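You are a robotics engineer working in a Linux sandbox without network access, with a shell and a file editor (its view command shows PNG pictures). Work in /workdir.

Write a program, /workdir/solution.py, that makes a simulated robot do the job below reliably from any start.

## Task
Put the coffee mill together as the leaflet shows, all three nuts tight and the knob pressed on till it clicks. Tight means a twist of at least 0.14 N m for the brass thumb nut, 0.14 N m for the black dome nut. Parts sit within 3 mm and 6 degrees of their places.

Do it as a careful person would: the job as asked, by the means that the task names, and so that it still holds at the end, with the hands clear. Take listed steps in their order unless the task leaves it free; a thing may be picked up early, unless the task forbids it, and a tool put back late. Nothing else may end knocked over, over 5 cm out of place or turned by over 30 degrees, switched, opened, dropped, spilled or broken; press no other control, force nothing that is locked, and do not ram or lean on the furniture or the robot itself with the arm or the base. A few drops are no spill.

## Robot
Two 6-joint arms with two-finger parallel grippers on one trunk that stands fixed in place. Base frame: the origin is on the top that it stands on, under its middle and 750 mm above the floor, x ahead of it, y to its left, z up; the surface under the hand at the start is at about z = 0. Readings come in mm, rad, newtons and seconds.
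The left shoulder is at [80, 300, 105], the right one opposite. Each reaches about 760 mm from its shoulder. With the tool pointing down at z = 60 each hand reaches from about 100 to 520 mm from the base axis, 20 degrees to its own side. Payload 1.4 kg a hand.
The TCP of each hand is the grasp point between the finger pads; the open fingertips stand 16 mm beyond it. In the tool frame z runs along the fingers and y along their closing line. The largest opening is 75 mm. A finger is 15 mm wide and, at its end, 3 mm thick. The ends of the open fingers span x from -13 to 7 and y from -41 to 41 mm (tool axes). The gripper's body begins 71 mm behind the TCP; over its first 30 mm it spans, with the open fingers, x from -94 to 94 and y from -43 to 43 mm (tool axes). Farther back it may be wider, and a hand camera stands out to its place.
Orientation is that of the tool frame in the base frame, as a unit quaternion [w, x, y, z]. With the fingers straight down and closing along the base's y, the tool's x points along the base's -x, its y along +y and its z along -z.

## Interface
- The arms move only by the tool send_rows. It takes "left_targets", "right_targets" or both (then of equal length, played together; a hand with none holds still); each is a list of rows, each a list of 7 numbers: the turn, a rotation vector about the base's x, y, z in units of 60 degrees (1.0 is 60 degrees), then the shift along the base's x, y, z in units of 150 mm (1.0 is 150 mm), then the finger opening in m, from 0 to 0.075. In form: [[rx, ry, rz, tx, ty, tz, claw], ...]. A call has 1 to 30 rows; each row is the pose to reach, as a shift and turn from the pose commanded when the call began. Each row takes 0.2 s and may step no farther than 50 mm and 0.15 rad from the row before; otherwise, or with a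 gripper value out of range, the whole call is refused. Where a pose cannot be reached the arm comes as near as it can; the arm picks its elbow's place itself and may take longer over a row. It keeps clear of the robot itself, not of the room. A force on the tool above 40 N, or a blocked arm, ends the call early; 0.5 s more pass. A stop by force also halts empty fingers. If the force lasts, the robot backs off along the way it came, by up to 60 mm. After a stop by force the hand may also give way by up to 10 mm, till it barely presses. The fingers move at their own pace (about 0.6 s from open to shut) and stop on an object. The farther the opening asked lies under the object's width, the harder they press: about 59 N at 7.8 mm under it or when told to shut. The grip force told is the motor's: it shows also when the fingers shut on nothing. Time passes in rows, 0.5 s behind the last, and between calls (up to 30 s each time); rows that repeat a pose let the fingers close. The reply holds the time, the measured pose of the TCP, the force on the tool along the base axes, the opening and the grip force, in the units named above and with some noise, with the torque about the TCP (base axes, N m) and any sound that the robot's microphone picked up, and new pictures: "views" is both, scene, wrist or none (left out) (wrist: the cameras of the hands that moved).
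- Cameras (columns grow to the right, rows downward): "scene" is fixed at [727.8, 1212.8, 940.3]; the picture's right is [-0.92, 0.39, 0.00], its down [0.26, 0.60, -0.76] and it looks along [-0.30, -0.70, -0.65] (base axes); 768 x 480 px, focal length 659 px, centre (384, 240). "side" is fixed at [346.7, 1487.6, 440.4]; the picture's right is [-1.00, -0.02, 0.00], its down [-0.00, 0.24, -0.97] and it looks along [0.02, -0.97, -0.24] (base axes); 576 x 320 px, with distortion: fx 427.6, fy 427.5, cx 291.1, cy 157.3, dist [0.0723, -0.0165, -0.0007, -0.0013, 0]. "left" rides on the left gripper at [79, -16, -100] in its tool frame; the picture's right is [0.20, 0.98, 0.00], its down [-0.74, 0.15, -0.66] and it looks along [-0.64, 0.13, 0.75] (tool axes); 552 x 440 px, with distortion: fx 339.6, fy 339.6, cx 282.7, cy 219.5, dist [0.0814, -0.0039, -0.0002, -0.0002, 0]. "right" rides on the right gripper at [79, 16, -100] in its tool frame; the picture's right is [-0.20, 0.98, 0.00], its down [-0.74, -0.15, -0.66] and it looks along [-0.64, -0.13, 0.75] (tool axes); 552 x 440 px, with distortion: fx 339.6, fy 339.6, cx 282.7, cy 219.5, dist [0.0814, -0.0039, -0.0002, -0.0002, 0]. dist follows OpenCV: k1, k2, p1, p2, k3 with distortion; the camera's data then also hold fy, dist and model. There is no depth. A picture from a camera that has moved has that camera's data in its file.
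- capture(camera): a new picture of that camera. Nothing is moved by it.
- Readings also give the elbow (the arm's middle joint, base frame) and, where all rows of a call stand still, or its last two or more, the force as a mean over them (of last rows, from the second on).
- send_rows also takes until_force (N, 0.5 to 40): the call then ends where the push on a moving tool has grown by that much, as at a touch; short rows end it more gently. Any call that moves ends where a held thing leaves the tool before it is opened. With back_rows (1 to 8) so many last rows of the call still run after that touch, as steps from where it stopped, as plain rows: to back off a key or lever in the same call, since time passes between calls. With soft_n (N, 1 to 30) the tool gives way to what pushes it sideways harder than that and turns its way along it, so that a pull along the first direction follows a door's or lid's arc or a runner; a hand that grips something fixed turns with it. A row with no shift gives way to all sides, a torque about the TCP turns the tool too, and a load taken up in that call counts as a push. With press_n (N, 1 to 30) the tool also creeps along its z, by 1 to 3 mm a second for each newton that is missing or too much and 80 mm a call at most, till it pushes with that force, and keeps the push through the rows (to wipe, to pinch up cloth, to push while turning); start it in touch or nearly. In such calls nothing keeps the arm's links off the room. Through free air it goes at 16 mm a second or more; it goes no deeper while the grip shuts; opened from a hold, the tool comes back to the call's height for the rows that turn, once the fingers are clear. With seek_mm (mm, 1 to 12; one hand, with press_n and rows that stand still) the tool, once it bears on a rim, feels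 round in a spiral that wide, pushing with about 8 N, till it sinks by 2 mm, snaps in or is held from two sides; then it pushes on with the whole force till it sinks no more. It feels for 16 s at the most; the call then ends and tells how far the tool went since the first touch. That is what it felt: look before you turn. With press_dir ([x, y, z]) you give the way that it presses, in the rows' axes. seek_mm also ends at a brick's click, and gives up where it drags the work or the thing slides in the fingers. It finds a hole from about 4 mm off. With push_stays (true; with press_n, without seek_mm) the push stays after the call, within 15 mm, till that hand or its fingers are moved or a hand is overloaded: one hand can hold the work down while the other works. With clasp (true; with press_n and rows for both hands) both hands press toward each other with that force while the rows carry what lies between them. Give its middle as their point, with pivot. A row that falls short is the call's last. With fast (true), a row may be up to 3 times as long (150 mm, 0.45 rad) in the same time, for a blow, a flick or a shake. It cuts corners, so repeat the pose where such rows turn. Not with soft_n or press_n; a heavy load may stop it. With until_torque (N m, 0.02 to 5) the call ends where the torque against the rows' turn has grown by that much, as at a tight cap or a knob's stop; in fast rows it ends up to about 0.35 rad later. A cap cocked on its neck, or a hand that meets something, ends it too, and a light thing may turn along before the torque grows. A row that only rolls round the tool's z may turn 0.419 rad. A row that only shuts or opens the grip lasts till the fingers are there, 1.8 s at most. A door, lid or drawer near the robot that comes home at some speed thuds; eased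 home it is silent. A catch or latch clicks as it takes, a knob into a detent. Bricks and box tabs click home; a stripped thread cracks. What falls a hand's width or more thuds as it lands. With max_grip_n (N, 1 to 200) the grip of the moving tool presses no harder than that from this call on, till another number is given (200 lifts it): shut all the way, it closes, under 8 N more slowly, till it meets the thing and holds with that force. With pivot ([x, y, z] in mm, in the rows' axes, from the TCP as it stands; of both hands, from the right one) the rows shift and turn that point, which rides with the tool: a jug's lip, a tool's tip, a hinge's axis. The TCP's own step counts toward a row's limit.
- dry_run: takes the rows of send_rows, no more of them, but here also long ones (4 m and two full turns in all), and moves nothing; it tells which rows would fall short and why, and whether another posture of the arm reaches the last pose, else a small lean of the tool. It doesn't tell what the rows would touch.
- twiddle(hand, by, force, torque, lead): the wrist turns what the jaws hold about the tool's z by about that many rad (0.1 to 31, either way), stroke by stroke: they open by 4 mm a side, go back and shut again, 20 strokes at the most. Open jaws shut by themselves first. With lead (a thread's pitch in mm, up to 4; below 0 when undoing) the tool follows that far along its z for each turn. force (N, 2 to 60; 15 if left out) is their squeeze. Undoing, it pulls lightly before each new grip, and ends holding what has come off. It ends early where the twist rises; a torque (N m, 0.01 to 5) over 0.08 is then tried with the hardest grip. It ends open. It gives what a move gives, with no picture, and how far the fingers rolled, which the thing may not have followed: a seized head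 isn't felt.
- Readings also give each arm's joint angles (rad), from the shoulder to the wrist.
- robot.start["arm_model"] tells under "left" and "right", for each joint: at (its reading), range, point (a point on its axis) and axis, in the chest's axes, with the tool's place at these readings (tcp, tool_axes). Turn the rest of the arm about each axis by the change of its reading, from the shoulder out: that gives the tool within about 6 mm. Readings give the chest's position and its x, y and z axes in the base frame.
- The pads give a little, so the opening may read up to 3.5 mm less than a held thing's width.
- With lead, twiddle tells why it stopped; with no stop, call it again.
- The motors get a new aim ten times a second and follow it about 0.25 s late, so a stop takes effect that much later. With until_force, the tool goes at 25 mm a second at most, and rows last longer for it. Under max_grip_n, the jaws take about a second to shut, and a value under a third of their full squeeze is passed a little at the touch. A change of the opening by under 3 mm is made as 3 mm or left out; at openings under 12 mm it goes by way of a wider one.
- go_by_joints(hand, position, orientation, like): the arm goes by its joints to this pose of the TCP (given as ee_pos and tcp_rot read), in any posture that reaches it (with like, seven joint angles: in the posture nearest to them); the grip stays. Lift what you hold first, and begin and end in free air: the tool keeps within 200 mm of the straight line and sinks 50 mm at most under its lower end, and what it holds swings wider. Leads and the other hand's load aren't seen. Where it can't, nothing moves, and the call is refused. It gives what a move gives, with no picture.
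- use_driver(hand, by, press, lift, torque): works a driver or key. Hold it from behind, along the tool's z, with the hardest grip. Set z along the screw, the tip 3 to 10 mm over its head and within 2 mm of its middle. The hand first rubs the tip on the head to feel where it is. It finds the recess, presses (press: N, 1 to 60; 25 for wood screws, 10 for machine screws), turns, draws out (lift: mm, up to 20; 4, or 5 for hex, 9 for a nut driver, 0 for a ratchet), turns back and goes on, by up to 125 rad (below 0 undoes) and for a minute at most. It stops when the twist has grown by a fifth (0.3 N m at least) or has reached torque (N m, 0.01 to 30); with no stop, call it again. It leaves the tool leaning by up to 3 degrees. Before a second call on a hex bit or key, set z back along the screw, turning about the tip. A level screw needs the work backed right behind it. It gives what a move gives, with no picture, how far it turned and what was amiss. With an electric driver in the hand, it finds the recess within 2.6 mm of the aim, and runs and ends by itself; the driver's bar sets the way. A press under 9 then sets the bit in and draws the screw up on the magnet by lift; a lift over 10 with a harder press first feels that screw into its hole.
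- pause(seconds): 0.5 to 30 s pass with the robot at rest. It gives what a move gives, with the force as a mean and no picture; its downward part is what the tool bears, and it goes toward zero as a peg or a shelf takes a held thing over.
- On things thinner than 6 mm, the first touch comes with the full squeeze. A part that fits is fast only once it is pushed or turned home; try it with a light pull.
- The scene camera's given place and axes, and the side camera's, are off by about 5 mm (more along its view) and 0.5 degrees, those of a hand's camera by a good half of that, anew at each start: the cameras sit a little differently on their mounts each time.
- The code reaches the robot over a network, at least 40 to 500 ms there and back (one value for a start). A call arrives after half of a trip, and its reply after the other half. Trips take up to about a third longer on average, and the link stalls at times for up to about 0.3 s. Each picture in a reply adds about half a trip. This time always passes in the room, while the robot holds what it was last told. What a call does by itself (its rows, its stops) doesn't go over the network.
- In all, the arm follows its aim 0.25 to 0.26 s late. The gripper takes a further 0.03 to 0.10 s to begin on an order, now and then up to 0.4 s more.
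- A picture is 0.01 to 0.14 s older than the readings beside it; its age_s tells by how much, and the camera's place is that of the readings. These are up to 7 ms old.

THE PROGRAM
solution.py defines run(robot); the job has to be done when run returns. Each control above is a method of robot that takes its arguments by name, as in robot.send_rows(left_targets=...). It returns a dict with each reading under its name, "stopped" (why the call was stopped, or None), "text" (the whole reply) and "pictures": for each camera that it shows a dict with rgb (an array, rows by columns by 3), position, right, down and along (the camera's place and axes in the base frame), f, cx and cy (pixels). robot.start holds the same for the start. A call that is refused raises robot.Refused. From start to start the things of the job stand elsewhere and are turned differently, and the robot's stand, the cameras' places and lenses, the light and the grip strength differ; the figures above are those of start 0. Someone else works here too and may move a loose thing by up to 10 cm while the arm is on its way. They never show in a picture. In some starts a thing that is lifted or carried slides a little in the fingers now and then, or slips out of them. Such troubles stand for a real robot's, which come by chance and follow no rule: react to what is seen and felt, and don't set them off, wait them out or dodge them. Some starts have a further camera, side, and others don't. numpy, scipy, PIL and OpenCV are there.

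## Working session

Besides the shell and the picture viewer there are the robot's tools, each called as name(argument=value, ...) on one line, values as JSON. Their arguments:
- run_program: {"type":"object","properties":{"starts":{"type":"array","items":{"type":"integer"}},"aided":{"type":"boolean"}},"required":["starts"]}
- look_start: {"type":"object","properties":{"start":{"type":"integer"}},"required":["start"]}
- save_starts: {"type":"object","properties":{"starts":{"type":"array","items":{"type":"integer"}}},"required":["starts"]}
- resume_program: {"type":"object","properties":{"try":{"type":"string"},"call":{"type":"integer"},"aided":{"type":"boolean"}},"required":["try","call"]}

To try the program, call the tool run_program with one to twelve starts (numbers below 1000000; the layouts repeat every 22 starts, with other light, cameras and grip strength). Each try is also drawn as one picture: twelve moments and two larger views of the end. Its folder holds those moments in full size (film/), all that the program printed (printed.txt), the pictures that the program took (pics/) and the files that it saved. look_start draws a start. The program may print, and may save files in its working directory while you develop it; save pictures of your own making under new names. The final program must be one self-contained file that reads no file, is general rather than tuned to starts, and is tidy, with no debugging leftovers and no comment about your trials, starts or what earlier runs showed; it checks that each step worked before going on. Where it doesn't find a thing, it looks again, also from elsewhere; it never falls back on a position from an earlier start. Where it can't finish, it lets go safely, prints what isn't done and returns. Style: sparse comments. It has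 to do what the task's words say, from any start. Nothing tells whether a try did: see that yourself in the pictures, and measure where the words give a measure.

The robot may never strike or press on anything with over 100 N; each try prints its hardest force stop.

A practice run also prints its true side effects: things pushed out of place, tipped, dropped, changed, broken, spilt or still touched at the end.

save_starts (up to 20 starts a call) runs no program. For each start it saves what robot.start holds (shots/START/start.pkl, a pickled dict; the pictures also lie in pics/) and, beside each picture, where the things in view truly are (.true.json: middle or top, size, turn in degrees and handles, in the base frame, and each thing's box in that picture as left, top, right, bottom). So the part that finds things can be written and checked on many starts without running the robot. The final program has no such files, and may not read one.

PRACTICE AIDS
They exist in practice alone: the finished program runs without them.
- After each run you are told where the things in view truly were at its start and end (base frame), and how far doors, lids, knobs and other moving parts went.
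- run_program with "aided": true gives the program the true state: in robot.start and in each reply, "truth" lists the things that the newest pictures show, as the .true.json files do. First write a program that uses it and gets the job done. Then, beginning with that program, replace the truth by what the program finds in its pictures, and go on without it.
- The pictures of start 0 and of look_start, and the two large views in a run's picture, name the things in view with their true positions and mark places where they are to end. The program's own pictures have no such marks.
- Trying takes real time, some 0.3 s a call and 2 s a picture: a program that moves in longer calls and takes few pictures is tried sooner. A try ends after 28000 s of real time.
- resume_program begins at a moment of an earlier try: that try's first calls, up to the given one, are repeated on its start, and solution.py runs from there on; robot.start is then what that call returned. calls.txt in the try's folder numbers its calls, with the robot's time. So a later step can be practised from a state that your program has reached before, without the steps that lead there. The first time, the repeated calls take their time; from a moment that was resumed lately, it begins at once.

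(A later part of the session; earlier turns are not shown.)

View /workdir/view/a.png

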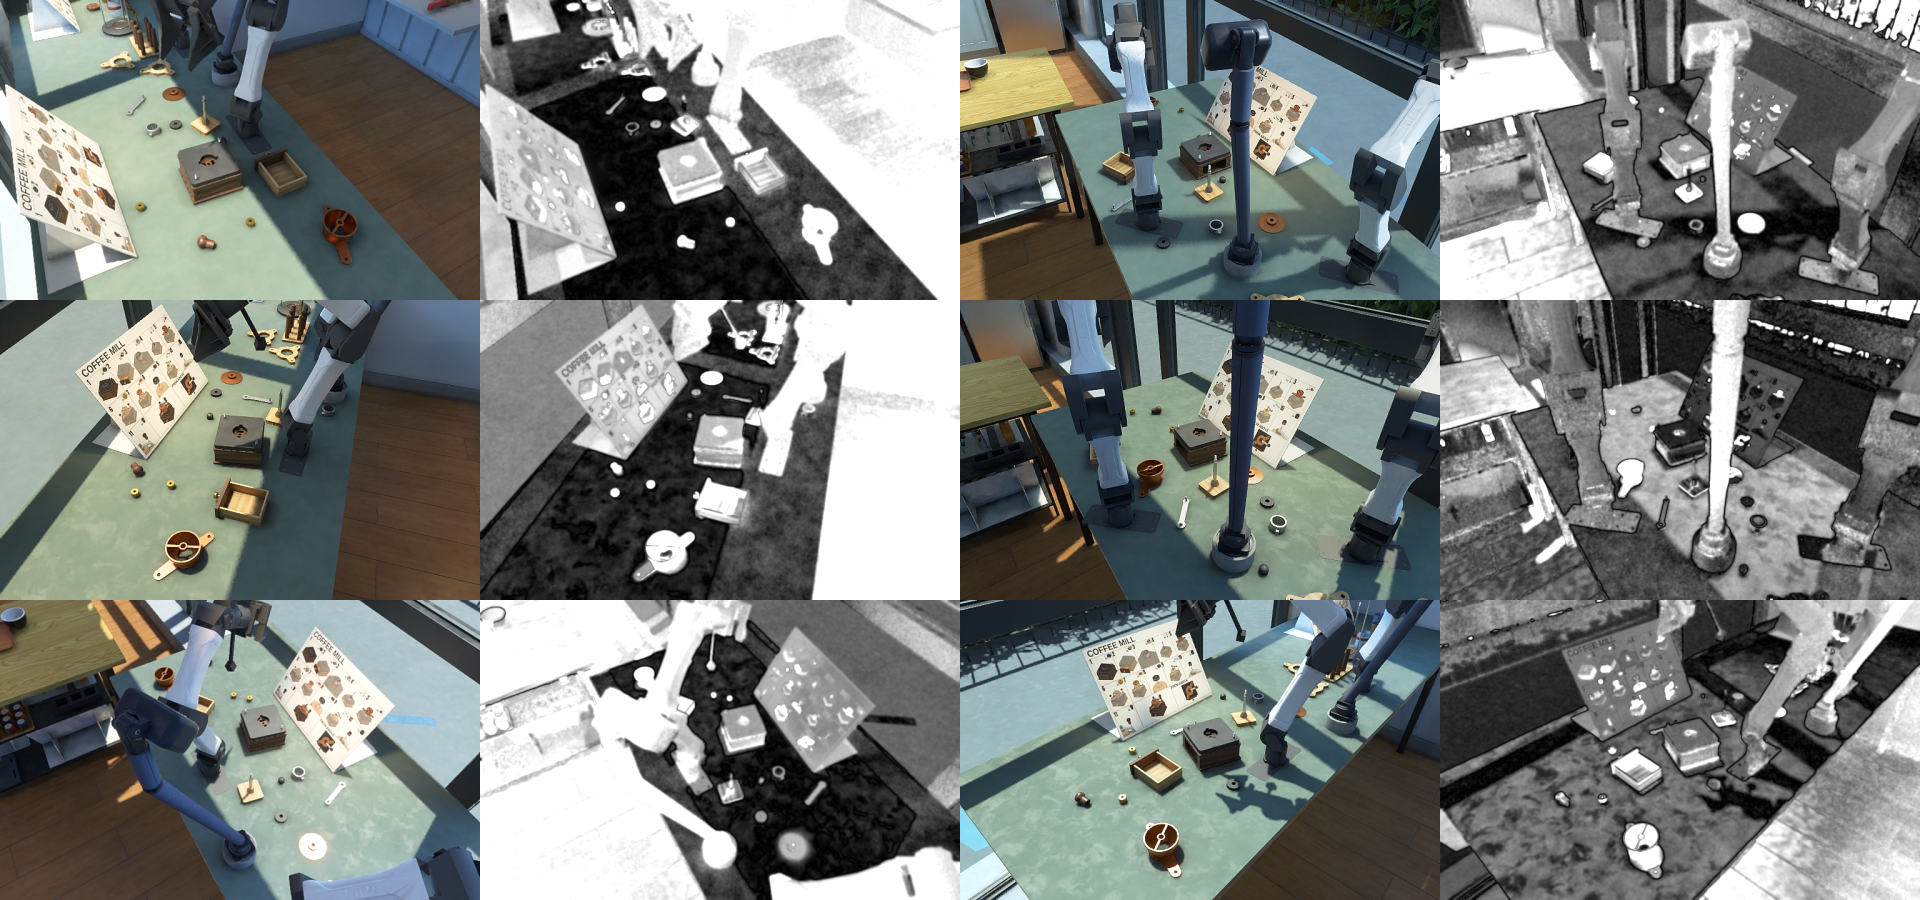

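```bash
cd /workdir && ls -la src dev && wc -l src/*.py
```

```text
dev:
total 50872
drwxr-xr-x  3 agent agent     4096 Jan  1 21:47 .
drwxr-xr-x 10 agent agent     4096 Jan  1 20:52 ..
-rw-r--r--  1 agent agent     5704 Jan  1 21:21 H.py
-rw-r--r--  1 agent agent      383 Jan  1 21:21 O.py
-rw-r--r--  1 agent agent     4573 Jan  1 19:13 S.py
-rw-r--r--  1 agent agent     1437 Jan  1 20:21 X.py
drwxr-xr-x  2 agent agent     4096 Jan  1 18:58 __pycache__
-rw-r--r--  1 agent agent      250 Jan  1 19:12 build.py
-rw-r--r--  1 agent agent 43040576 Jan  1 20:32 cal_11.pkl
-rw-r--r--  1 agent agent  8754492 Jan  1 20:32 cal_7.pkl
-rw-r--r--  1 agent agent      942 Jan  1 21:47 d1.py
-rw-r--r--  1 agent agent      663 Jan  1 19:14 f1.py
-rw-r--r--  1 agent agent     1897 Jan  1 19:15 f2.py
-rw-r--r--  1 agent agent     3412 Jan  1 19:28 f3.py
-rw-r--r--  1 agent agent     1875 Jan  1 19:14 k1.py
-rw-r--r--  1 agent agent      951 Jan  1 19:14 k2.py
-rw-r--r--  1 agent agent     3614 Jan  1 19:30 k3.py
-rw-r--r--  1 agent agent      566 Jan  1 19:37 k4.py
-rw-r--r--  1 agent agent     1181 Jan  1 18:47 kin0.py
-rw-r--r--  1 agent agent     1650 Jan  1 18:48 layouts.py
-rw-r--r--  1 agent agent     6600 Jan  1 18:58 lib0.py
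-rw-r--r--  1 agent agent      696 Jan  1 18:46 lst.py
-rw-r--r--  1 agent agent      654 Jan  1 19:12 m1.py
-rw-r--r--  1 agent agent     1233 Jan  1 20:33 m10.py
-rw-r--r--  1 agent agent     2714 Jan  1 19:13 m2.pkl
-rw-r--r--  1 agent agent     1675 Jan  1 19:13 m2.py
-rw-r--r--  1 agent agent     7948 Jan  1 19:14 m3.pkl
-rw-r--r--  1 agent agent     1294 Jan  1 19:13 m3.py
-rw-r--r--  1 agent agent     3779 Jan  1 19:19 m4.py
-rw-r--r--  1 agent agent     2741 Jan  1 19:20 m4_crank.pkl
-rw-r--r--  1 agent agent     3210 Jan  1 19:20 m4_dome.pkl
-rw-r--r--  1 agent agent     3383 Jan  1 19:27 m4_drawer.pkl
-rw-r--r--  1 agent agent     3440 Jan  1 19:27 m4_hopper.pkl
-rw-r--r--  1 agent agent     3306 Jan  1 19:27 m4_knob.pkl
-rw-r--r--  1 agent agent     3159 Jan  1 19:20 m4_nut.pkl
-rw-r--r--  1 agent agent     3208 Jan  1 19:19 m4_ring.pkl
-rw-r--r--  1 agent agent     2386 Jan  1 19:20 m4_spindle.pkl
-rw-r--r--  1 agent agent     3113 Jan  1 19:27 m4_wheel.pkl
-rw-r--r--  1 agent agent      857 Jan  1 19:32 m5.py
-rw-r--r--  1 agent agent      638 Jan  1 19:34 m6.py
-rw-r--r--  1 agent agent     2040 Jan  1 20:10 m7.py
-rw-r--r--  1 agent agent      692 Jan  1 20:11 m8.py
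-rw-r--r--  1 agent agent     1058 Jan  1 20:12 m9.py
-rw-r--r--  1 agent agent      759 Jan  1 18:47 mont.py
-rw-r--r--  1 agent agent      554 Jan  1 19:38 t1.py
-rw-r--r--  1 agent agent      562 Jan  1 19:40 t2.py
-rw-r--r--  1 agent agent      694 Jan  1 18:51 t_ik.py
-rw-r--r--  1 agent agent      702 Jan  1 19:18 v1.py
-rw-r--r--  1 agent agent      564 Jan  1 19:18 v2.py
-rw-r--r--  1 agent agent      365 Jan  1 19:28 v3.py
-rw-r--r--  1 agent agent     2643 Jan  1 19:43 x1.py
-rw-r--r--  1 agent agent     1847 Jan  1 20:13 x2.py
-rw-r--r--  1 agent agent     1275 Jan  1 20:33 x3.py
-rw-r--r--  1 agent agent     1234 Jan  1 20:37 x4.py
-rw-r--r--  1 agent agent     2139 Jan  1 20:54 x5.py
-rw-r--r--  1 agent agent     1967 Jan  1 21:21 x6.py
-rw-r--r--  1 agent agent     1279 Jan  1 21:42 x7.py
-rw-r--r--  1 agent agent     1107 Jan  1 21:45 x8.py
-rw-r--r--  1 agent agent      678 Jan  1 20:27 y1.py
-rw-r--r--  1 agent agent      363 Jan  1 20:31 y2.py
-rw-r--r--  1 agent agent      620 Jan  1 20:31 y3.py
-rw-r--r--  1 agent agent     2537 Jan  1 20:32 y4.py
-rw-r--r--  1 agent agent      333 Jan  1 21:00 y5.py
-rw-r--r--  1 agent agent     1330 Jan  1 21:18 y6.py
-rw-r--r--  1 agent agent     1634 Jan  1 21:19 y7.py
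-rw-r--r--  1 agent agent      843 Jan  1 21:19 y8.py
-rw-r--r--  1 agent agent      961 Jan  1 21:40 z1.py
-rw-r--r--  1 agent agent      679 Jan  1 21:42 z2.py
-rw-r--r--  1 agent agent     1652 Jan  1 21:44 z3.py

src:
total 80
drwxr-xr-x  2 agent agent  4096 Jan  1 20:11 .
drwxr-xr-x 10 agent agent  4096 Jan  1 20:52 ..
-rw-r--r--  1 agent agent  2754 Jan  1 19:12 10_geom.py
-rw-r--r--  1 agent agent  7445 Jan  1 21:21 20_solids.py
-rw-r--r--  1 agent agent  4247 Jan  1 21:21 25_parts.py
-rw-r--r--  1 agent agent 10408 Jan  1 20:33 30_vision.py
-rw-r--r--  1 agent agent  2703 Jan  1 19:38 40_belief.py
-rw-r--r--  1 agent agent 11513 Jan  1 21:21 50_arm.py
-rw-r--r--  1 agent agent 11736 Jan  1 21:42 60_world.py
-rw-r--r--  1 agent agent 10506 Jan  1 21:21 80_handling.py
  127 src/10_geom.py
  158 src/20_solids.py
   75 src/25_parts.py
  206 src/30_vision.py
   81 src/40_belief.py
  242 src/50_arm.py
  243 src/60_world.py
  241 src/80_handling.py
 1373 total
```

```bash
cd /workdir && cat src/10_geom.py src/20_solids.py src/25_parts.py src/30_vision.py
```

```text
"""Assemble the coffee mill: find the parts by their outlines, then fit them in the leaflet's order."""
import itertools
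import math

import cv2
import numpy as np
from scipy import ndimage
from scipy.spatial import ConvexHull
from scipy.spatial.transform import Rotation

# ---------------------------------------------------------------- geometry (mm, rad)

PI = math.pi
DEG = PI / 180
UP = np.array([0.0, 0.0, 1.0])


def vec(*v):
    return np.array(v, float)


def norm(v):
    return math.sqrt(np.dot(v, v))


def unit(v):
    return v / (np.linalg.norm(v, axis=-1, keepdims=True) + 1e-12)


def wrap(a, period=2 * PI):
    return (a + period / 2) % period - period / 2


def skew(v):
    return np.array([[0, -v[2], v[1]], [v[2], 0, -v[0]], [-v[1], v[0], 0.0]])


def rot(w):
    a = norm(w)
    if a < 1e-9:
        return np.eye(3) + skew(w)
    k = skew(np.asarray(w) / a)
    return np.eye(3) + math.sin(a) * k + (1 - math.cos(a)) * k @ k


def rotvec(R):
    v = vec(R[2, 1] - R[1, 2], R[0, 2] - R[2, 0], R[1, 0] - R[0, 1]) / 2
    s, c = norm(v), (R[0, 0] + R[1, 1] + R[2, 2] - 1) / 2
    if c < -0.99:
        return Rotation.from_matrix(R[:3, :3]).as_rotvec()
    return v if s < 1e-9 else v * (math.atan2(s, c) / s)


def rx(a):
    c, s = math.cos(a), math.sin(a)
    return np.array([[1, 0, 0], [0, c, -s], [0, s, c]])


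def ry(a):
    c, s = math.cos(a), math.sin(a)
    return np.array([[c, 0, s], [0, 1, 0], [-s, 0, c]])


def rz(a):
    c, s = math.cos(a), math.sin(a)
    return np.array([[c, -s, 0], [s, c, 0], [0, 0, 1]])


def pose(p=(0, 0, 0), R=None):
    T = np.eye(4)
    T[:3, 3] = p
    if R is not None:
        T[:3, :3] = R
    return T


def flat(x, y, yaw=0.0, z=0.0):
    return pose((x, y, z), rz(yaw))


def inv(T):
    return pose(-T[:3, :3].T @ T[:3, 3], T[:3, :3].T)


def apply(T, P):
    return np.asarray(P, float) @ T[:3, :3].T + T[:3, 3]


def shifted(T, d):
    return pose(T[:3, 3] + d, T[:3, :3])


def turned(T, w, about):
    R = rot(w)
    return pose(about + R @ (T[:3, 3] - about), R @ T[:3, :3])


def step(T, d):
    """T moved by the twist d = (shift, turn), given in its own axes."""
    return T @ pose(d[:3], rot(d[3:]))


def twist(A, B):
    """The twist that takes pose A to pose B."""
    R = A[:3, :3].T
    return np.concatenate([R @ (B[:3, 3] - A[:3, 3]), rotvec(R @ B[:3, :3])])


def adjoint(T):
    A = np.zeros((6, 6))
    A[:3, :3] = A[3:, 3:] = T[:3, :3]
    A[:3, 3:] = skew(T[:3, 3]) @ T[:3, :3]
    return A


def yaw_of(T):
    return math.atan2(T[1, 0] - T[0, 1], T[0, 0] + T[1, 1])


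def tilt_of(T):
    return math.acos(min(1.0, max(-1.0, T[2, 2])))


def spread(mm, deg):
    return np.diag(np.concatenate([np.broadcast_to(mm, 3), np.broadcast_to(deg, 3) * DEG]) ** 2)


# ---------------------------------------------------------------- solids

def polygon_distance(poly, Q):
    d2, inside = np.full(len(Q), np.inf), np.zeros(len(Q), bool)
    for a, b in zip(poly, np.roll(poly, -1, 0)):
        e, w = b - a, Q - a
        t = np.clip(w @ e / (e @ e + 1e-12), 0, 1)
        d2 = np.minimum(d2, (w[:, 0] - t * e[0]) ** 2 + (w[:, 1] - t * e[1]) ** 2)
        if e[1]:
            inside ^= ((a[1] > Q[:, 1]) != (b[1] > Q[:, 1])) & (w[:, 0] < w[:, 1] * e[0] / e[1])
    return np.sqrt(d2) * np.where(inside, -1, 1)


def circle(r, n=24, x=0.0, y=0.0, phase=0.0):
    a = phase + np.arange(n) * 2 * PI / n
    return np.stack([x + r * np.cos(a), y + r * np.sin(a)], 1)


def rounded(hx, hy, r, n=4):
    return np.array([(sx * (hx - r) + r * math.cos(a), sy * (hy - r) + r * math.sin(a))
                     for k, (sx, sy) in enumerate([(1, 1), (-1, 1), (-1, -1), (1, -1)])
                     for a in np.linspace(k * PI / 2, (k + 1) * PI / 2, n + 1)])


class Piece:
    """A stack of rings: a prism or a turned form, added to a solid or cut from it."""

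    def __init__(self, rings, distance, cut, frame):
        self.rings, self.local_distance, self.cut = rings, distance, cut
        self.frame = np.eye(4) if frame is None else frame

    def distance(self, P):
        return self.local_distance(apply(inv(self.frame), P))

    def edges(self):
        """Rows of: start, end and the normals of the two faces that meet there."""
        A = self.rings
        B = np.roll(A, -1, 1)
        N = unit(np.cross(B[:-1] - A[1:], B[1:] - A[:-1]))
        cap = np.broadcast_to(UP, (1,) + N.shape[1:])
        around = np.stack([A, B, np.concatenate([-cap, N]), np.concatenate([N, cap])], 2)
        along = np.stack([A[:-1], A[1:], np.roll(N, 1, 1), N], 2)
        E = np.concatenate([around.reshape(-1, 4, 3), along.reshape(-1, 4, 3)]) @ self.frame[:3, :3].T
        E[:, :2] += self.frame[:3, 3]
        return E


def prism(poly, z0, z1, cut=False, frame=None):
    poly = np.asarray(poly, float)

    def distance(P):
        a, b = polygon_distance(poly, P[:, :2]), np.maximum(z0 - P[:, 2], P[:, 2] - z1)
        return np.minimum(np.maximum(a, b), 0) + np.hypot(np.maximum(a, 0), np.maximum(b, 0))
    return Piece(np.array([np.c_[poly, np.full(len(poly), z)] for z in (z0, z1)]), distance, cut, frame)


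def box(x0, x1, y0, y1, z0, z1, cut=False, frame=None):
    return prism([(x0, y0), (x1, y0), (x1, y1), (x0, y1)], z0, z1, cut, frame)


def lathe(profile, cut=False, frame=None, n=40):
    profile = np.asarray(profile, float)
    section = np.vstack([profile, profile[::-1] * [-1, 1]])
    rings = np.array([np.c_[circle(r, n), np.full(n, z)] for r, z in profile])
    return Piece(rings, lambda P: polygon_distance(section, np.c_[np.hypot(P[:, 0], P[:, 1]), P[:, 2]]), cut, frame)


def loft(sections, cut=False, frame=None):
    """Rectangles (x0, x1, y0, y1, z), joined in the order of their z."""
    rings = np.array([[(x0, y0, z), (x1, y0, z), (x1, y1, z), (x0, y1, z)] for x0, x1, y0, y1, z in sections], float)
    x0, x1, y0, y1, z = np.array(sections, float).T
    front, side = (np.vstack([np.c_[b, z], np.c_[a, z][::-1]]) for a, b in ((x0, x1), (y0, y1)))
    return Piece(rings, lambda P: np.maximum(polygon_distance(front, P[:, ::2]), polygon_distance(side, P[:, 1:])),
                 cut, frame)


def rod(r, z0, z1, cut=False, frame=None, n=24):
    return lathe([(r, z0), (r, z1)], cut, frame, n)


class Solid:
    """Pieces combined in order, with points along its edges and a table of distances to it."""

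    def __init__(self, pieces, spacing=1.2, cell=1.0, turns=1, crisp=1.0):
        self.pieces, self.spacing, self.cell, self.turns, self.crisp = pieces, spacing, cell, turns, crisp
        corners = np.vstack([apply(p.frame, p.rings.reshape(-1, 3)) for p in pieces if not p.cut])
        self.lo, self.hi = corners.min(0), corners.max(0)
        self.middle = (self.lo + self.hi) / 2
        self.radius = np.linalg.norm(corners - self.middle, axis=1).max()
        self.hull = corners[ConvexHull(corners).vertices]
        E = np.vstack([p.edges() for p in pieces])
        length = np.linalg.norm(E[:, 1] - E[:, 0], axis=1)
        count = np.ceil(length / spacing).astype(int)
        row = np.repeat(np.arange(len(E)), count)
        t = np.concatenate([(np.arange(n) + 0.5) / n for n in count if n])
        P = E[row, 0] + (E[row, 1] - E[row, 0]) * t[:, None]
        T, N1, N2 = unit(E[row, 1] - E[row, 0]), E[row, 2], E[row, 3]
        a, b = self.facing(P, T, N1), self.facing(P, T, N2)
        keep, N1, N2 = a * b != 0, N1 * a[:, None], N2 * b[:, None]
        self.source = row[keep], t[keep]
        self.P, self.T, self.N1, self.N2 = P[keep], T[keep], N1[keep], N2[keep]
        self.length = (length / np.maximum(count, 1))[row[keep]]
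        self.sharp = np.sum(self.N1 * self.N2, 1) < math.cos(38 * DEG)
        self.table = None

    def keep_edges(self, keep):
        self.P, self.T, self.N1, self.N2, self.length, self.sharp = (
            a[keep] for a in (self.P, self.T, self.N1, self.N2, self.length, self.sharp))

    def exact(self, P):
        d = np.full(len(P), np.inf)
        for p in self.pieces:
            d = np.maximum(d, -p.distance(P)) if p.cut else np.minimum(d, p.distance(P))
        return d

    def facing(self, P, T, N):
        """+1 or -1 where a face with normal N or -N ends at the edge point, else 0."""
        S = np.cross(T, N)
        return np.sign(sum(k * (self.exact(P + 0.6 * s * S - 0.2 * k * N) < 0) for s in (1, -1) for k in (1, -1)))

    def distance(self, P):
        if self.table is None:
            self.origin = self.lo - 6
            axes = [np.arange(a, b + 6 + self.cell, self.cell) for a, b in zip(self.origin, self.hi)]
            grid = np.stack(np.meshgrid(*axes, indexing="ij"), -1)
            self.table = self.exact(grid.reshape(-1, 3)).reshape(grid.shape[:3]).astype(np.float32)
        at = (P - self.origin) / self.cell
        near = np.clip(at, 0, np.array(self.table.shape) - 1)
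        d = ndimage.map_coordinates(self.table, near.T, order=1)
        return np.where(d > 0, np.hypot(d, np.linalg.norm(at - near, axis=1) * self.cell), d)

    def hides(self, P, eye, grow=-0.3):
        """Which of the points P are hidden from the eye by this solid (all in its own axes)."""
        way = eye - P
        far = np.linalg.norm(way, axis=1)
        way = way / far[:, None]
        with np.errstate(divide="ignore", invalid="ignore"):
            a, b = (self.lo - 1 - max(grow, 0) - P) / way, (self.hi + 1 + max(grow, 0) - P) / way
        s = np.maximum(np.minimum(a, b).max(1), 0.0)
        end = np.minimum(np.maximum(a, b).min(1), far)
        hidden, live = np.zeros(len(P), bool), np.flatnonzero(s < end)
        while len(live):
            d = self.distance(P[live] + way[live] * s[live, None]) - grow
            hidden[live[d < 0]] = True
            s[live] += np.maximum(d, self.cell * 0.8)
            live = live[(d >= 0) & (s[live] < end[live])]
        return hidden

    def outline(self, eye):
        """Indices of the edge points that show from the eye, and whether each bounds a face."""
        way = unit(eye - self.P)
        a, b = np.sum(way * self.N1, 1), np.sum(way * self.N2, 1)
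        rim = (a > 0) != (b > 0)
        k = np.flatnonzero(rim | (self.sharp & (a > 0) & (b > 0)))
        k = k[~self.hides(self.P[k], eye)]
        return k, rim[k]


# ---------------------------------------------------------------- the kit, each part upright with its foot at z = 0

STUD = 51.3
STUD_TOP = 93.0
PLATE = 76.0
POCKET = 62.0
FRONT = -65.0
SILL = 9.5
EAR = 4.5
CRANK = 85.0
SPINDLE_TOP = 105.0
FORWARD = pose(R=rx(PI / 2))
DIAGONAL = flat(0, 0, PI / 4)


def kit():
    studs = [flat(s * STUD, s * STUD) for s in (1, -1)]
    body = [prism(rounded(65.1, 65.1, 8.1), POCKET, PLATE), box(-65, 65, FRONT, 65, SILL, 54.2),
            prism(rounded(68.1, 68.1, 4.7, 2), 54.2, POCKET), box(-69.9, 69.9, FRONT, 69.9, 0, SILL),
            box(-46.2, 46.2, FRONT, 46, SILL, 54.2, True), prism(circle(21.9, 16), POCKET, PLATE, True),
            box(-27.6, 27.6, -4.85, 4.85, POCKET, PLATE, True), rod(4.5, 54.2, POCKET, True),
            box(7.5, 16.8, -9.1, 9.1, 54.2, POCKET, True), box(-16.8, -7.5, -9.1, 9.1, 54.2, POCKET, True)]
    body += [rod(2.7, PLATE, STUD_TOP, frame=at) for at in studs]
    drawer = [box(-44.45, 44.45, 0, 107.35, 0, 35.6), box(-39.6, 39.6, 0, 102.45, 4.2, 35.6, True),
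              box(-51.75, 51.75, -7.9, 0, 0, 41.5),
              lathe([(4, 7.9), (4, 19.1), (8.8, 21.1), (8.8, 26.3), (5.5, 28.6)], frame=pose((0, 0, 21.3)) @ FORWARD)]
    ring = [rod(20.85, 0, 21.7, n=40), box(-26.5, 26.5, -4.1, 4.1, 0, 11.5), lathe([(13.4, 0), (16.3, 21.7)], True)]
    spindle = [rod(4, -8, 0), lathe([(12.1, 0), (12.4, 5.9), (6.5, 20.4)]), rod(4.92, 20.4, 84),
               box(-3.35, 3.35, -3.35, 3.35, 84, 92.4), rod(2.75, 92.4, SPINDLE_TOP)]
    block = [prism(rounded(35, 35, 6, 3), 0, 14)]
    ear = [(30, -14.2)] + [(72.55 + 12.1 * math.sin(a), -12.1 * math.cos(a)) for a in np.linspace(0, PI, 7)] + [(30, 14.2)]
    hopper = [rod(33.7, 0, EAR, n=20), prism(np.vstack([ear, np.negative(ear)]), 0, EAR, frame=DIAGONAL),
              lathe([(27, EAR), (27, 12.2), (40.1, 35.9), (40.1, 45.8)]), rod(22, 0, 10.3, True),
              lathe([(17.1, 10.3), (37, 35.9), (37, 45.8)], True), box(-37.8, 37.8, -2.1, 2.1, 37.7, 45.8),
              rod(9.4, 36.5, 45.8), rod(5.7, 36.5, 45.8, True)]
    hopper += [rod(3.9, 0, EAR, True, at) for at in studs]
    nut = [rod(6.8, 0, 5), rod(10.6, 5, 14.7), rod(3.7, 0, 14.7, True)]
    lid = [lathe([(41.1, 0), (41.1, 2.7), (14.95, 5.4), (14.95, 13.6)]), rod(5.2, 0, 13.6, True)]
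    wheel = [rod(19.45, 0, 9.6, n=40), rod(5.6, 0, 9.6, True)]
    crank = [rod(11.75, 0, 7.4, n=14), rod(8.9, 0, 7.4, frame=flat(CRANK, 0), n=14), box(0, CRANK, -7, 7, 0, 7.4),
             rod(2.95, 7.4, 23.2, frame=flat(CRANK, 0)), box(-4, 4, -4, 4, 0, 7.4, True)]
    dome = [lathe([(10.75, 0), (10.75, 12.3), (9, 16.4), (5.1, 19.2), (0.5, 20)])]
    knob = [lathe([(9.9, 0), (9.9, 18.4), (14.4, 26.7), (13.9, 31.5), (12.6, 34.4), (6.9, 38.4), (0.5, 40)]),
            rod(3.5, 0, 16, True)]
    easel = [prism([(0, 0), (135, 265), (193, 0)], -210, 210, frame=pose((0, -96.5, 0), np.eye(3)[[2, 0, 1]]))]
    return {"body": Solid(body, 2, 1.5), "drawer": Solid(drawer, 2, 1.5), "ring": Solid(ring, turns=2),
            "spindle": Solid(spindle, 1, 0.8, turns=4), "block": Solid(block, 2, 1.5, turns=4),
            "hopper": Solid(hopper, 1.6, 1.2, turns=2), "nut": Solid(nut, 1, 0.8, turns=0),
            "lid": Solid(lid, turns=0), "wheel": Solid(wheel, turns=0, crisp=0.7), "crank": Solid(crank),
            "dome": Solid(dome, 1, 0.8, turns=0), "knob": Solid(knob, turns=0), "easel": Solid(easel, 6, 6)}


# ---------------------------------------------------------------- the gripper, in tool axes

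TIP = 15.0
OPEN = 75.0
FINGER = [(-75, 5.6, 3.95, 23, -64), (-63.5, 5.7, 3.05, 22.9, -48.7), (-30.8, 5.8, 0.95, 7.25, -11.2),
          (-5.4, 5.9, -0.5, 2.6, 14.7)]
SLIDE = (-94, 6, -48, 48, -95, -62)


def finger(side, width=0.0):
    sections = [(x0, x1, *sorted((side * y0, side * y1)), z) for x0, x1, y0, y1, z in FINGER]
    return loft(sections, frame=pose((0, side * width / 2, 0)))


def finger_skin():
    x0, x1, y0, y1, z = np.array(FINGER).T
    points = []
    for level in (14.7, 12, 8, 4, 0, -5, -11, -18, -26, -35, -45, -55):
        a, b, c, d = (np.interp(level, z, v) for v in (x0, x1, y0, y1))
        points += [(x, y, level) for x in np.linspace(a, b, 4 if level > 5 else 6) for y in (c, d)]
    return np.array(points)


# ---------------------------------------------------------------- pictures

class Picture:
    def __init__(self, data):
        self.rgb = np.ascontiguousarray(data["rgb"])
        self.size = self.rgb.shape[1::-1]
        self.focal = vec(data["f"], data.get("fy", data["f"]))
        self.centre = vec(data["cx"], data["cy"])
        self.dist = np.array(data.get("dist", np.zeros(5)), float)
        u, _, v = np.linalg.svd(np.array([data["right"], data["down"], data["along"]], float).T)
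        self.given = pose(data["position"], u @ v)
        self.tone = cv2.GaussianBlur(np.log(self.rgb.astype(np.float32) + 24), (0, 0), 0.6)
        self.maps = {}

    def project(self, P):
        x = P[..., :2] / np.maximum(P[..., 2:], 1.0)
        r2 = np.minimum(np.sum(x * x, -1, keepdims=True), 2.0)
        return x * (1 + r2 * (self.dist[0] + r2 * self.dist[1])) * self.focal + self.centre

    def rays(self, uv):
        x = y = (np.asarray(uv, float) - self.centre) / self.focal
        for _ in range(4):
            r2 = np.sum(x * x, -1, keepdims=True)
            x = y / (1 + r2 * (self.dist[0] + r2 * self.dist[1]))
        return unit(np.concatenate([x, np.ones_like(x[..., :1])], -1))

    def within(self, uv, margin=3):
        return np.all((uv > margin) & (uv < np.array(self.size) - 1 - margin), -1)

    def sample(self, image, uv):
        grid = uv.reshape(len(uv), -1, 2).astype(np.float32)
        out = cv2.remap(image, grid, None, cv2.INTER_LINEAR, borderMode=cv2.BORDER_REPLICATE)
        return out.reshape(uv.shape[:-1] + image.shape[2:])

    def edge_maps(self, slack):
        """For each of 12 directions, how near each pixel is to an edge of that direction."""
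        if 0 not in self.maps:
            gx, gy = (cv2.Sobel(self.tone, -1, i, 1 - i, scale=1 / 8) for i in (1, 0))
            xx, yy, xy = (cv2.GaussianBlur((a * b).mean(2), (0, 0), 0.6) for a, b in ((gx, gx), (gy, gy), (gx, gy)))
            power, angle = np.hypot(xx - yy, 2 * xy), 0.5 * np.arctan2(2 * xy, xx - yy)
            crest = np.minimum(power / (cv2.dilate(power, np.ones((3, 3))) + 1e-9), 1)
            strength = power / (power + FAINT ** 2) * crest
            self.maps[0] = [(strength * np.exp(-(wrap(angle - k * PI / 12, PI) / 0.27) ** 2)).astype(np.float32)
                            for k in range(12)]
        if slack not in self.maps:
            disc = cv2.getStructuringElement(cv2.MORPH_ELLIPSE, (2 * slack + 1,) * 2)
            near = np.array([cv2.GaussianBlur(cv2.dilate(m, disc), (0, 0), 0.4 + 0.5 * slack) for m in self.maps[0]])
            self.maps[slack] = near - 0.8 * near.mean(0)
        return self.maps[slack]


FAINT = 0.018


class Outline:
    """The visible edge points of a solid that lies at pose T in a picture's camera axes."""

    def __init__(self, pic, solid, T, screens=(), most=500):
        k, rim = solid.outline(inv(T)[:3, 3])
        self.pic, self.P, self.T = pic, solid.P[k], solid.T[k]
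        uv, _, scale = self.place(T)
        weight = solid.length[k] * scale * np.where(rim, 1.0, 0.6)
        self.whole = weight.sum()
        C = apply(T, self.P)
        keep = np.flatnonzero(pic.within(uv) & (C[:, 2] > 20) & (scale > 0.15 * pic.focal[0] / C[:, 2]))
        for other, at, grow in screens:
            back = inv(at)
            keep = keep[~other.hides(apply(back, C[keep]), back[:3, 3], grow)]
        skip = max(1, -(-len(keep) // most))
        keep = keep[::skip]
        self.index, self.P, self.T, self.weight = k[keep], self.P[keep], self.T[keep], weight[keep] * skip
        self.shown = self.weight.sum()

    def place(self, T):
        C = apply(T, self.P)
        uv = self.pic.project(C)
        along = (self.pic.project(C + 0.1 * self.T @ T[:3, :3].T) - uv) * 10
        return uv, unit(along)[:, ::-1] * [1, -1], np.linalg.norm(along, axis=1)

    def slide(self, T, reach, slack):
        """How well the outline meets edges for every shift of up to `reach` pixels."""
        uv, normal, _ = self.place(T)
        maps = self.pic.edge_maps(slack)
        bins = np.round(np.arctan2(normal[:, 1], normal[:, 0]) * 12 / PI).astype(int) % 12
        n, (w, h) = 2 * reach + 1, self.pic.size
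        score = np.zeros((n, n), np.float32)
        for (u, v), b, weight in zip(np.round(uv).astype(int) - reach, bins, self.weight):
            u0, v0, u1, v1 = max(u, 0), max(v, 0), min(u + n, w), min(v + n, h)
            if u1 > u0 and v1 > v0:
                score[v0 - v:v1 - v, u0 - u:u1 - u] += maps[b, v0:v1, u0:u1] * np.float32(weight)
        return score / max(self.shown, 1e-6)

    def edges_near(self, uv, normal, reach):
        """Offsets and strengths of the edges that cross each point's normal."""
        s = np.arange(-reach - 1, reach + 1.01, 0.5)
        side = normal[:, ::-1] * [1, -1]
        lines = [self.pic.sample(self.pic.tone, (uv + side * t)[:, None] + normal[:, None] * s[:, None])
                 for t in (-1.5, 0, 1.5)]
        line = sum(lines) / 3
        g = np.sqrt(np.mean((line[:, 2:] - line[:, :-2]) ** 2, 2))
        askew = np.sqrt(np.mean((lines[2] - lines[0]) ** 2, 2))[:, 2:-2] / 3
        a, b, c = g[:, :-2], g[:, 1:-1], g[:, 2:]
        peak = (b >= a) & (b > c)
        offset = s[2:-2] + 0.25 * (a - c) / np.minimum(a - 2 * b + c, -1e-9) * peak
        return offset, peak * b ** 2 / (b ** 2 + FAINT ** 2) * np.exp(-(askew / (0.45 * b + 0.004)) ** 2)

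    def equations(self, T, width):
        """Jacobian, offsets and weights of the points against their best edges."""
        uv, normal, _ = self.place(T)
        offset, strength = self.edges_near(uv, normal, math.ceil(2.5 * width))
        liking = strength * np.exp(-0.5 * (offset / width) ** 2)
        best = liking.argmax(1)[:, None]
        offset, liking = (np.take_along_axis(a, best, 1)[:, 0] for a in (offset, liking))
        C = apply(T, self.P)
        g = np.stack([np.sum((self.pic.project(C + 0.05 * a) - uv) * normal, 1) * 20 for a in T[:3, :3].T], 1)
        return np.hstack([g, np.cross(self.P, g)]), offset, liking


class Fit:
    """A solid's pose in camera axes, refined on the edges from a start pose under a prior."""

    def __init__(self, pic, solid, start, prior, cov, screens=(), widths=(4, 2.5, 1.5, 1.0)):
        self.solid, self.focal = solid, pic.focal[0]
        self.T, self.score, self.shown, self.part, self.info = start, 0.0, 0.0, 0.0, np.zeros((6, 6))
        stiff = np.linalg.inv(cov)
        for n, width in enumerate(widths):
            if n % 2 == 0:
                self.outline = line = Outline(pic, solid, self.T, screens)
                if len(line.P) < 6:
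                    return
            for _ in range(3):
                J, offset, liking = line.equations(self.T, width)
                w = line.weight * liking / (liking + 0.15) / (12 * (0.4 * width) ** 2)
                self.info, pull = J.T @ (J * w[:, None]), J.T @ (w * offset)
                d = np.linalg.solve(self.info + stiff, pull + stiff @ twist(self.T, prior))
                self.T, self.pull = step(self.T, d), pull - self.info @ d
        self.score = float(line.weight @ liking / line.shown)
        self.shown, self.part = line.shown, min(1.0, line.shown / line.whole)
        d = twist(prior, self.T)
        self.surprise = float(d @ stiff @ d)

    def blunted(self):
        """The fit's information and pull, allowing for the flaws of model and lens."""
        middle = apply(self.T, self.outline.P.mean(0))
        far, size = norm(middle), self.outline.P.std(0).max() * 2 + 1
        pixel, ray = far / self.focal, self.T[:3, :3].T @ unit(middle)
        flaw = 0.002 + (0.15 + 0.2 * pixel) / size
        cov = spread(0.08 + 0.25 * pixel, flaw / DEG)
        cov[:3, :3] += np.outer(ray, ray) * (far * flaw) ** 2
        A = adjoint(pose(self.outline.P.mean(0)))
        cov = A @ cov @ A.T
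        cov[5, 5] += 1e3 * (self.solid.turns == 0)
        soften = np.linalg.inv(np.eye(6) + self.info @ cov)
        info = soften @ self.info
        return (info + info.T) / 2, soften @ self.pull


def peaks(score, count, apart=3):
    top = score >= cv2.dilate(score, np.ones((2 * apart + 1,) * 2))
    v, u = np.nonzero(top)
    order = np.argsort(-score[v, u])[:count]
    return [(score[v[i], u[i]], vec(u[i], v[i]) - len(score) // 2) for i in order]




def locate(pic, solid, T, cov, screens, rng):
    """The best fit of a solid that is expected at T, with this covariance; None where it is out of sight."""
    middle = apply(T, solid.middle)
    if middle[2] < 20:
        return None
    screens = [(other, at, grow) for other, at, grow in screens if overlaps(solid, T, other, at)]
    line = Outline(pic, solid, T, screens, 200)
    if len(line.P) < 8 or line.shown < 0.12 * line.whole:
        return None
    P = line.P[::max(1, len(line.P) // 20)]
    uv = pic.project(apply(T, P))
    J = np.stack([(pic.project(apply(step(T, 1e-3 * a), P)) - uv) * 1e3 for a in np.eye(6)], 2)
    H = J.mean(0)
    S = H @ cov @ H.T + np.eye(2)
    gain = cov @ H.T @ np.linalg.inv(S)
    rest = cov - gain @ H @ cov
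    blur = math.sqrt(np.einsum("nij,jk,nik->", J, rest, J) / len(P))
    reach = min(70, math.ceil(3 * math.sqrt(np.linalg.eigvalsh(S)[1])))
    values, axes = np.linalg.eigh(rest)
    starts = []
    for k in range(min(24, 1 + int(max(blur - 2, 0) ** 2))):
        d = axes @ (np.sqrt(np.maximum(values, 0)) * rng.normal(size=6)) * (k > 0)
        line = Outline(pic, solid, step(T, d), screens, 150) if k else line
        for score, shift in peaks(line.slide(step(T, d), reach, 1 if blur < 1.5 else 2), 3):
            starts.append((score - 0.006 * shift @ np.linalg.solve(S, shift), step(T, d + gain @ shift)))
    starts.sort(key=lambda s: -s[0])
    starts = [T] + [start for score, start in starts[:4] if score > 0.7 * starts[0][0]]
    widths = (4, 2.5, 1.5, 1.0) if blur > 1.5 else (2.5, 1.5, 1.2, 1.0)
    fits = [f for f in (Fit(pic, solid, start, T, cov, screens, widths) for start in starts) if f.shown]
    return max(fits, key=lambda f: f.score - 0.004 * f.surprise, default=None)


def overlaps(solid, T, other, at):
    a, b = apply(T, solid.middle), apply(at, other.middle)
    if norm(b) - other.radius > norm(a) + solid.radius:
        return False
    span = sum(math.asin(min(1, r / norm(c))) if r < norm(c) else PI for r, c in ((solid.radius, a), (other.radius, b)))
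    return math.acos(min(1, max(-1, unit(a) @ unit(b)))) < span
```

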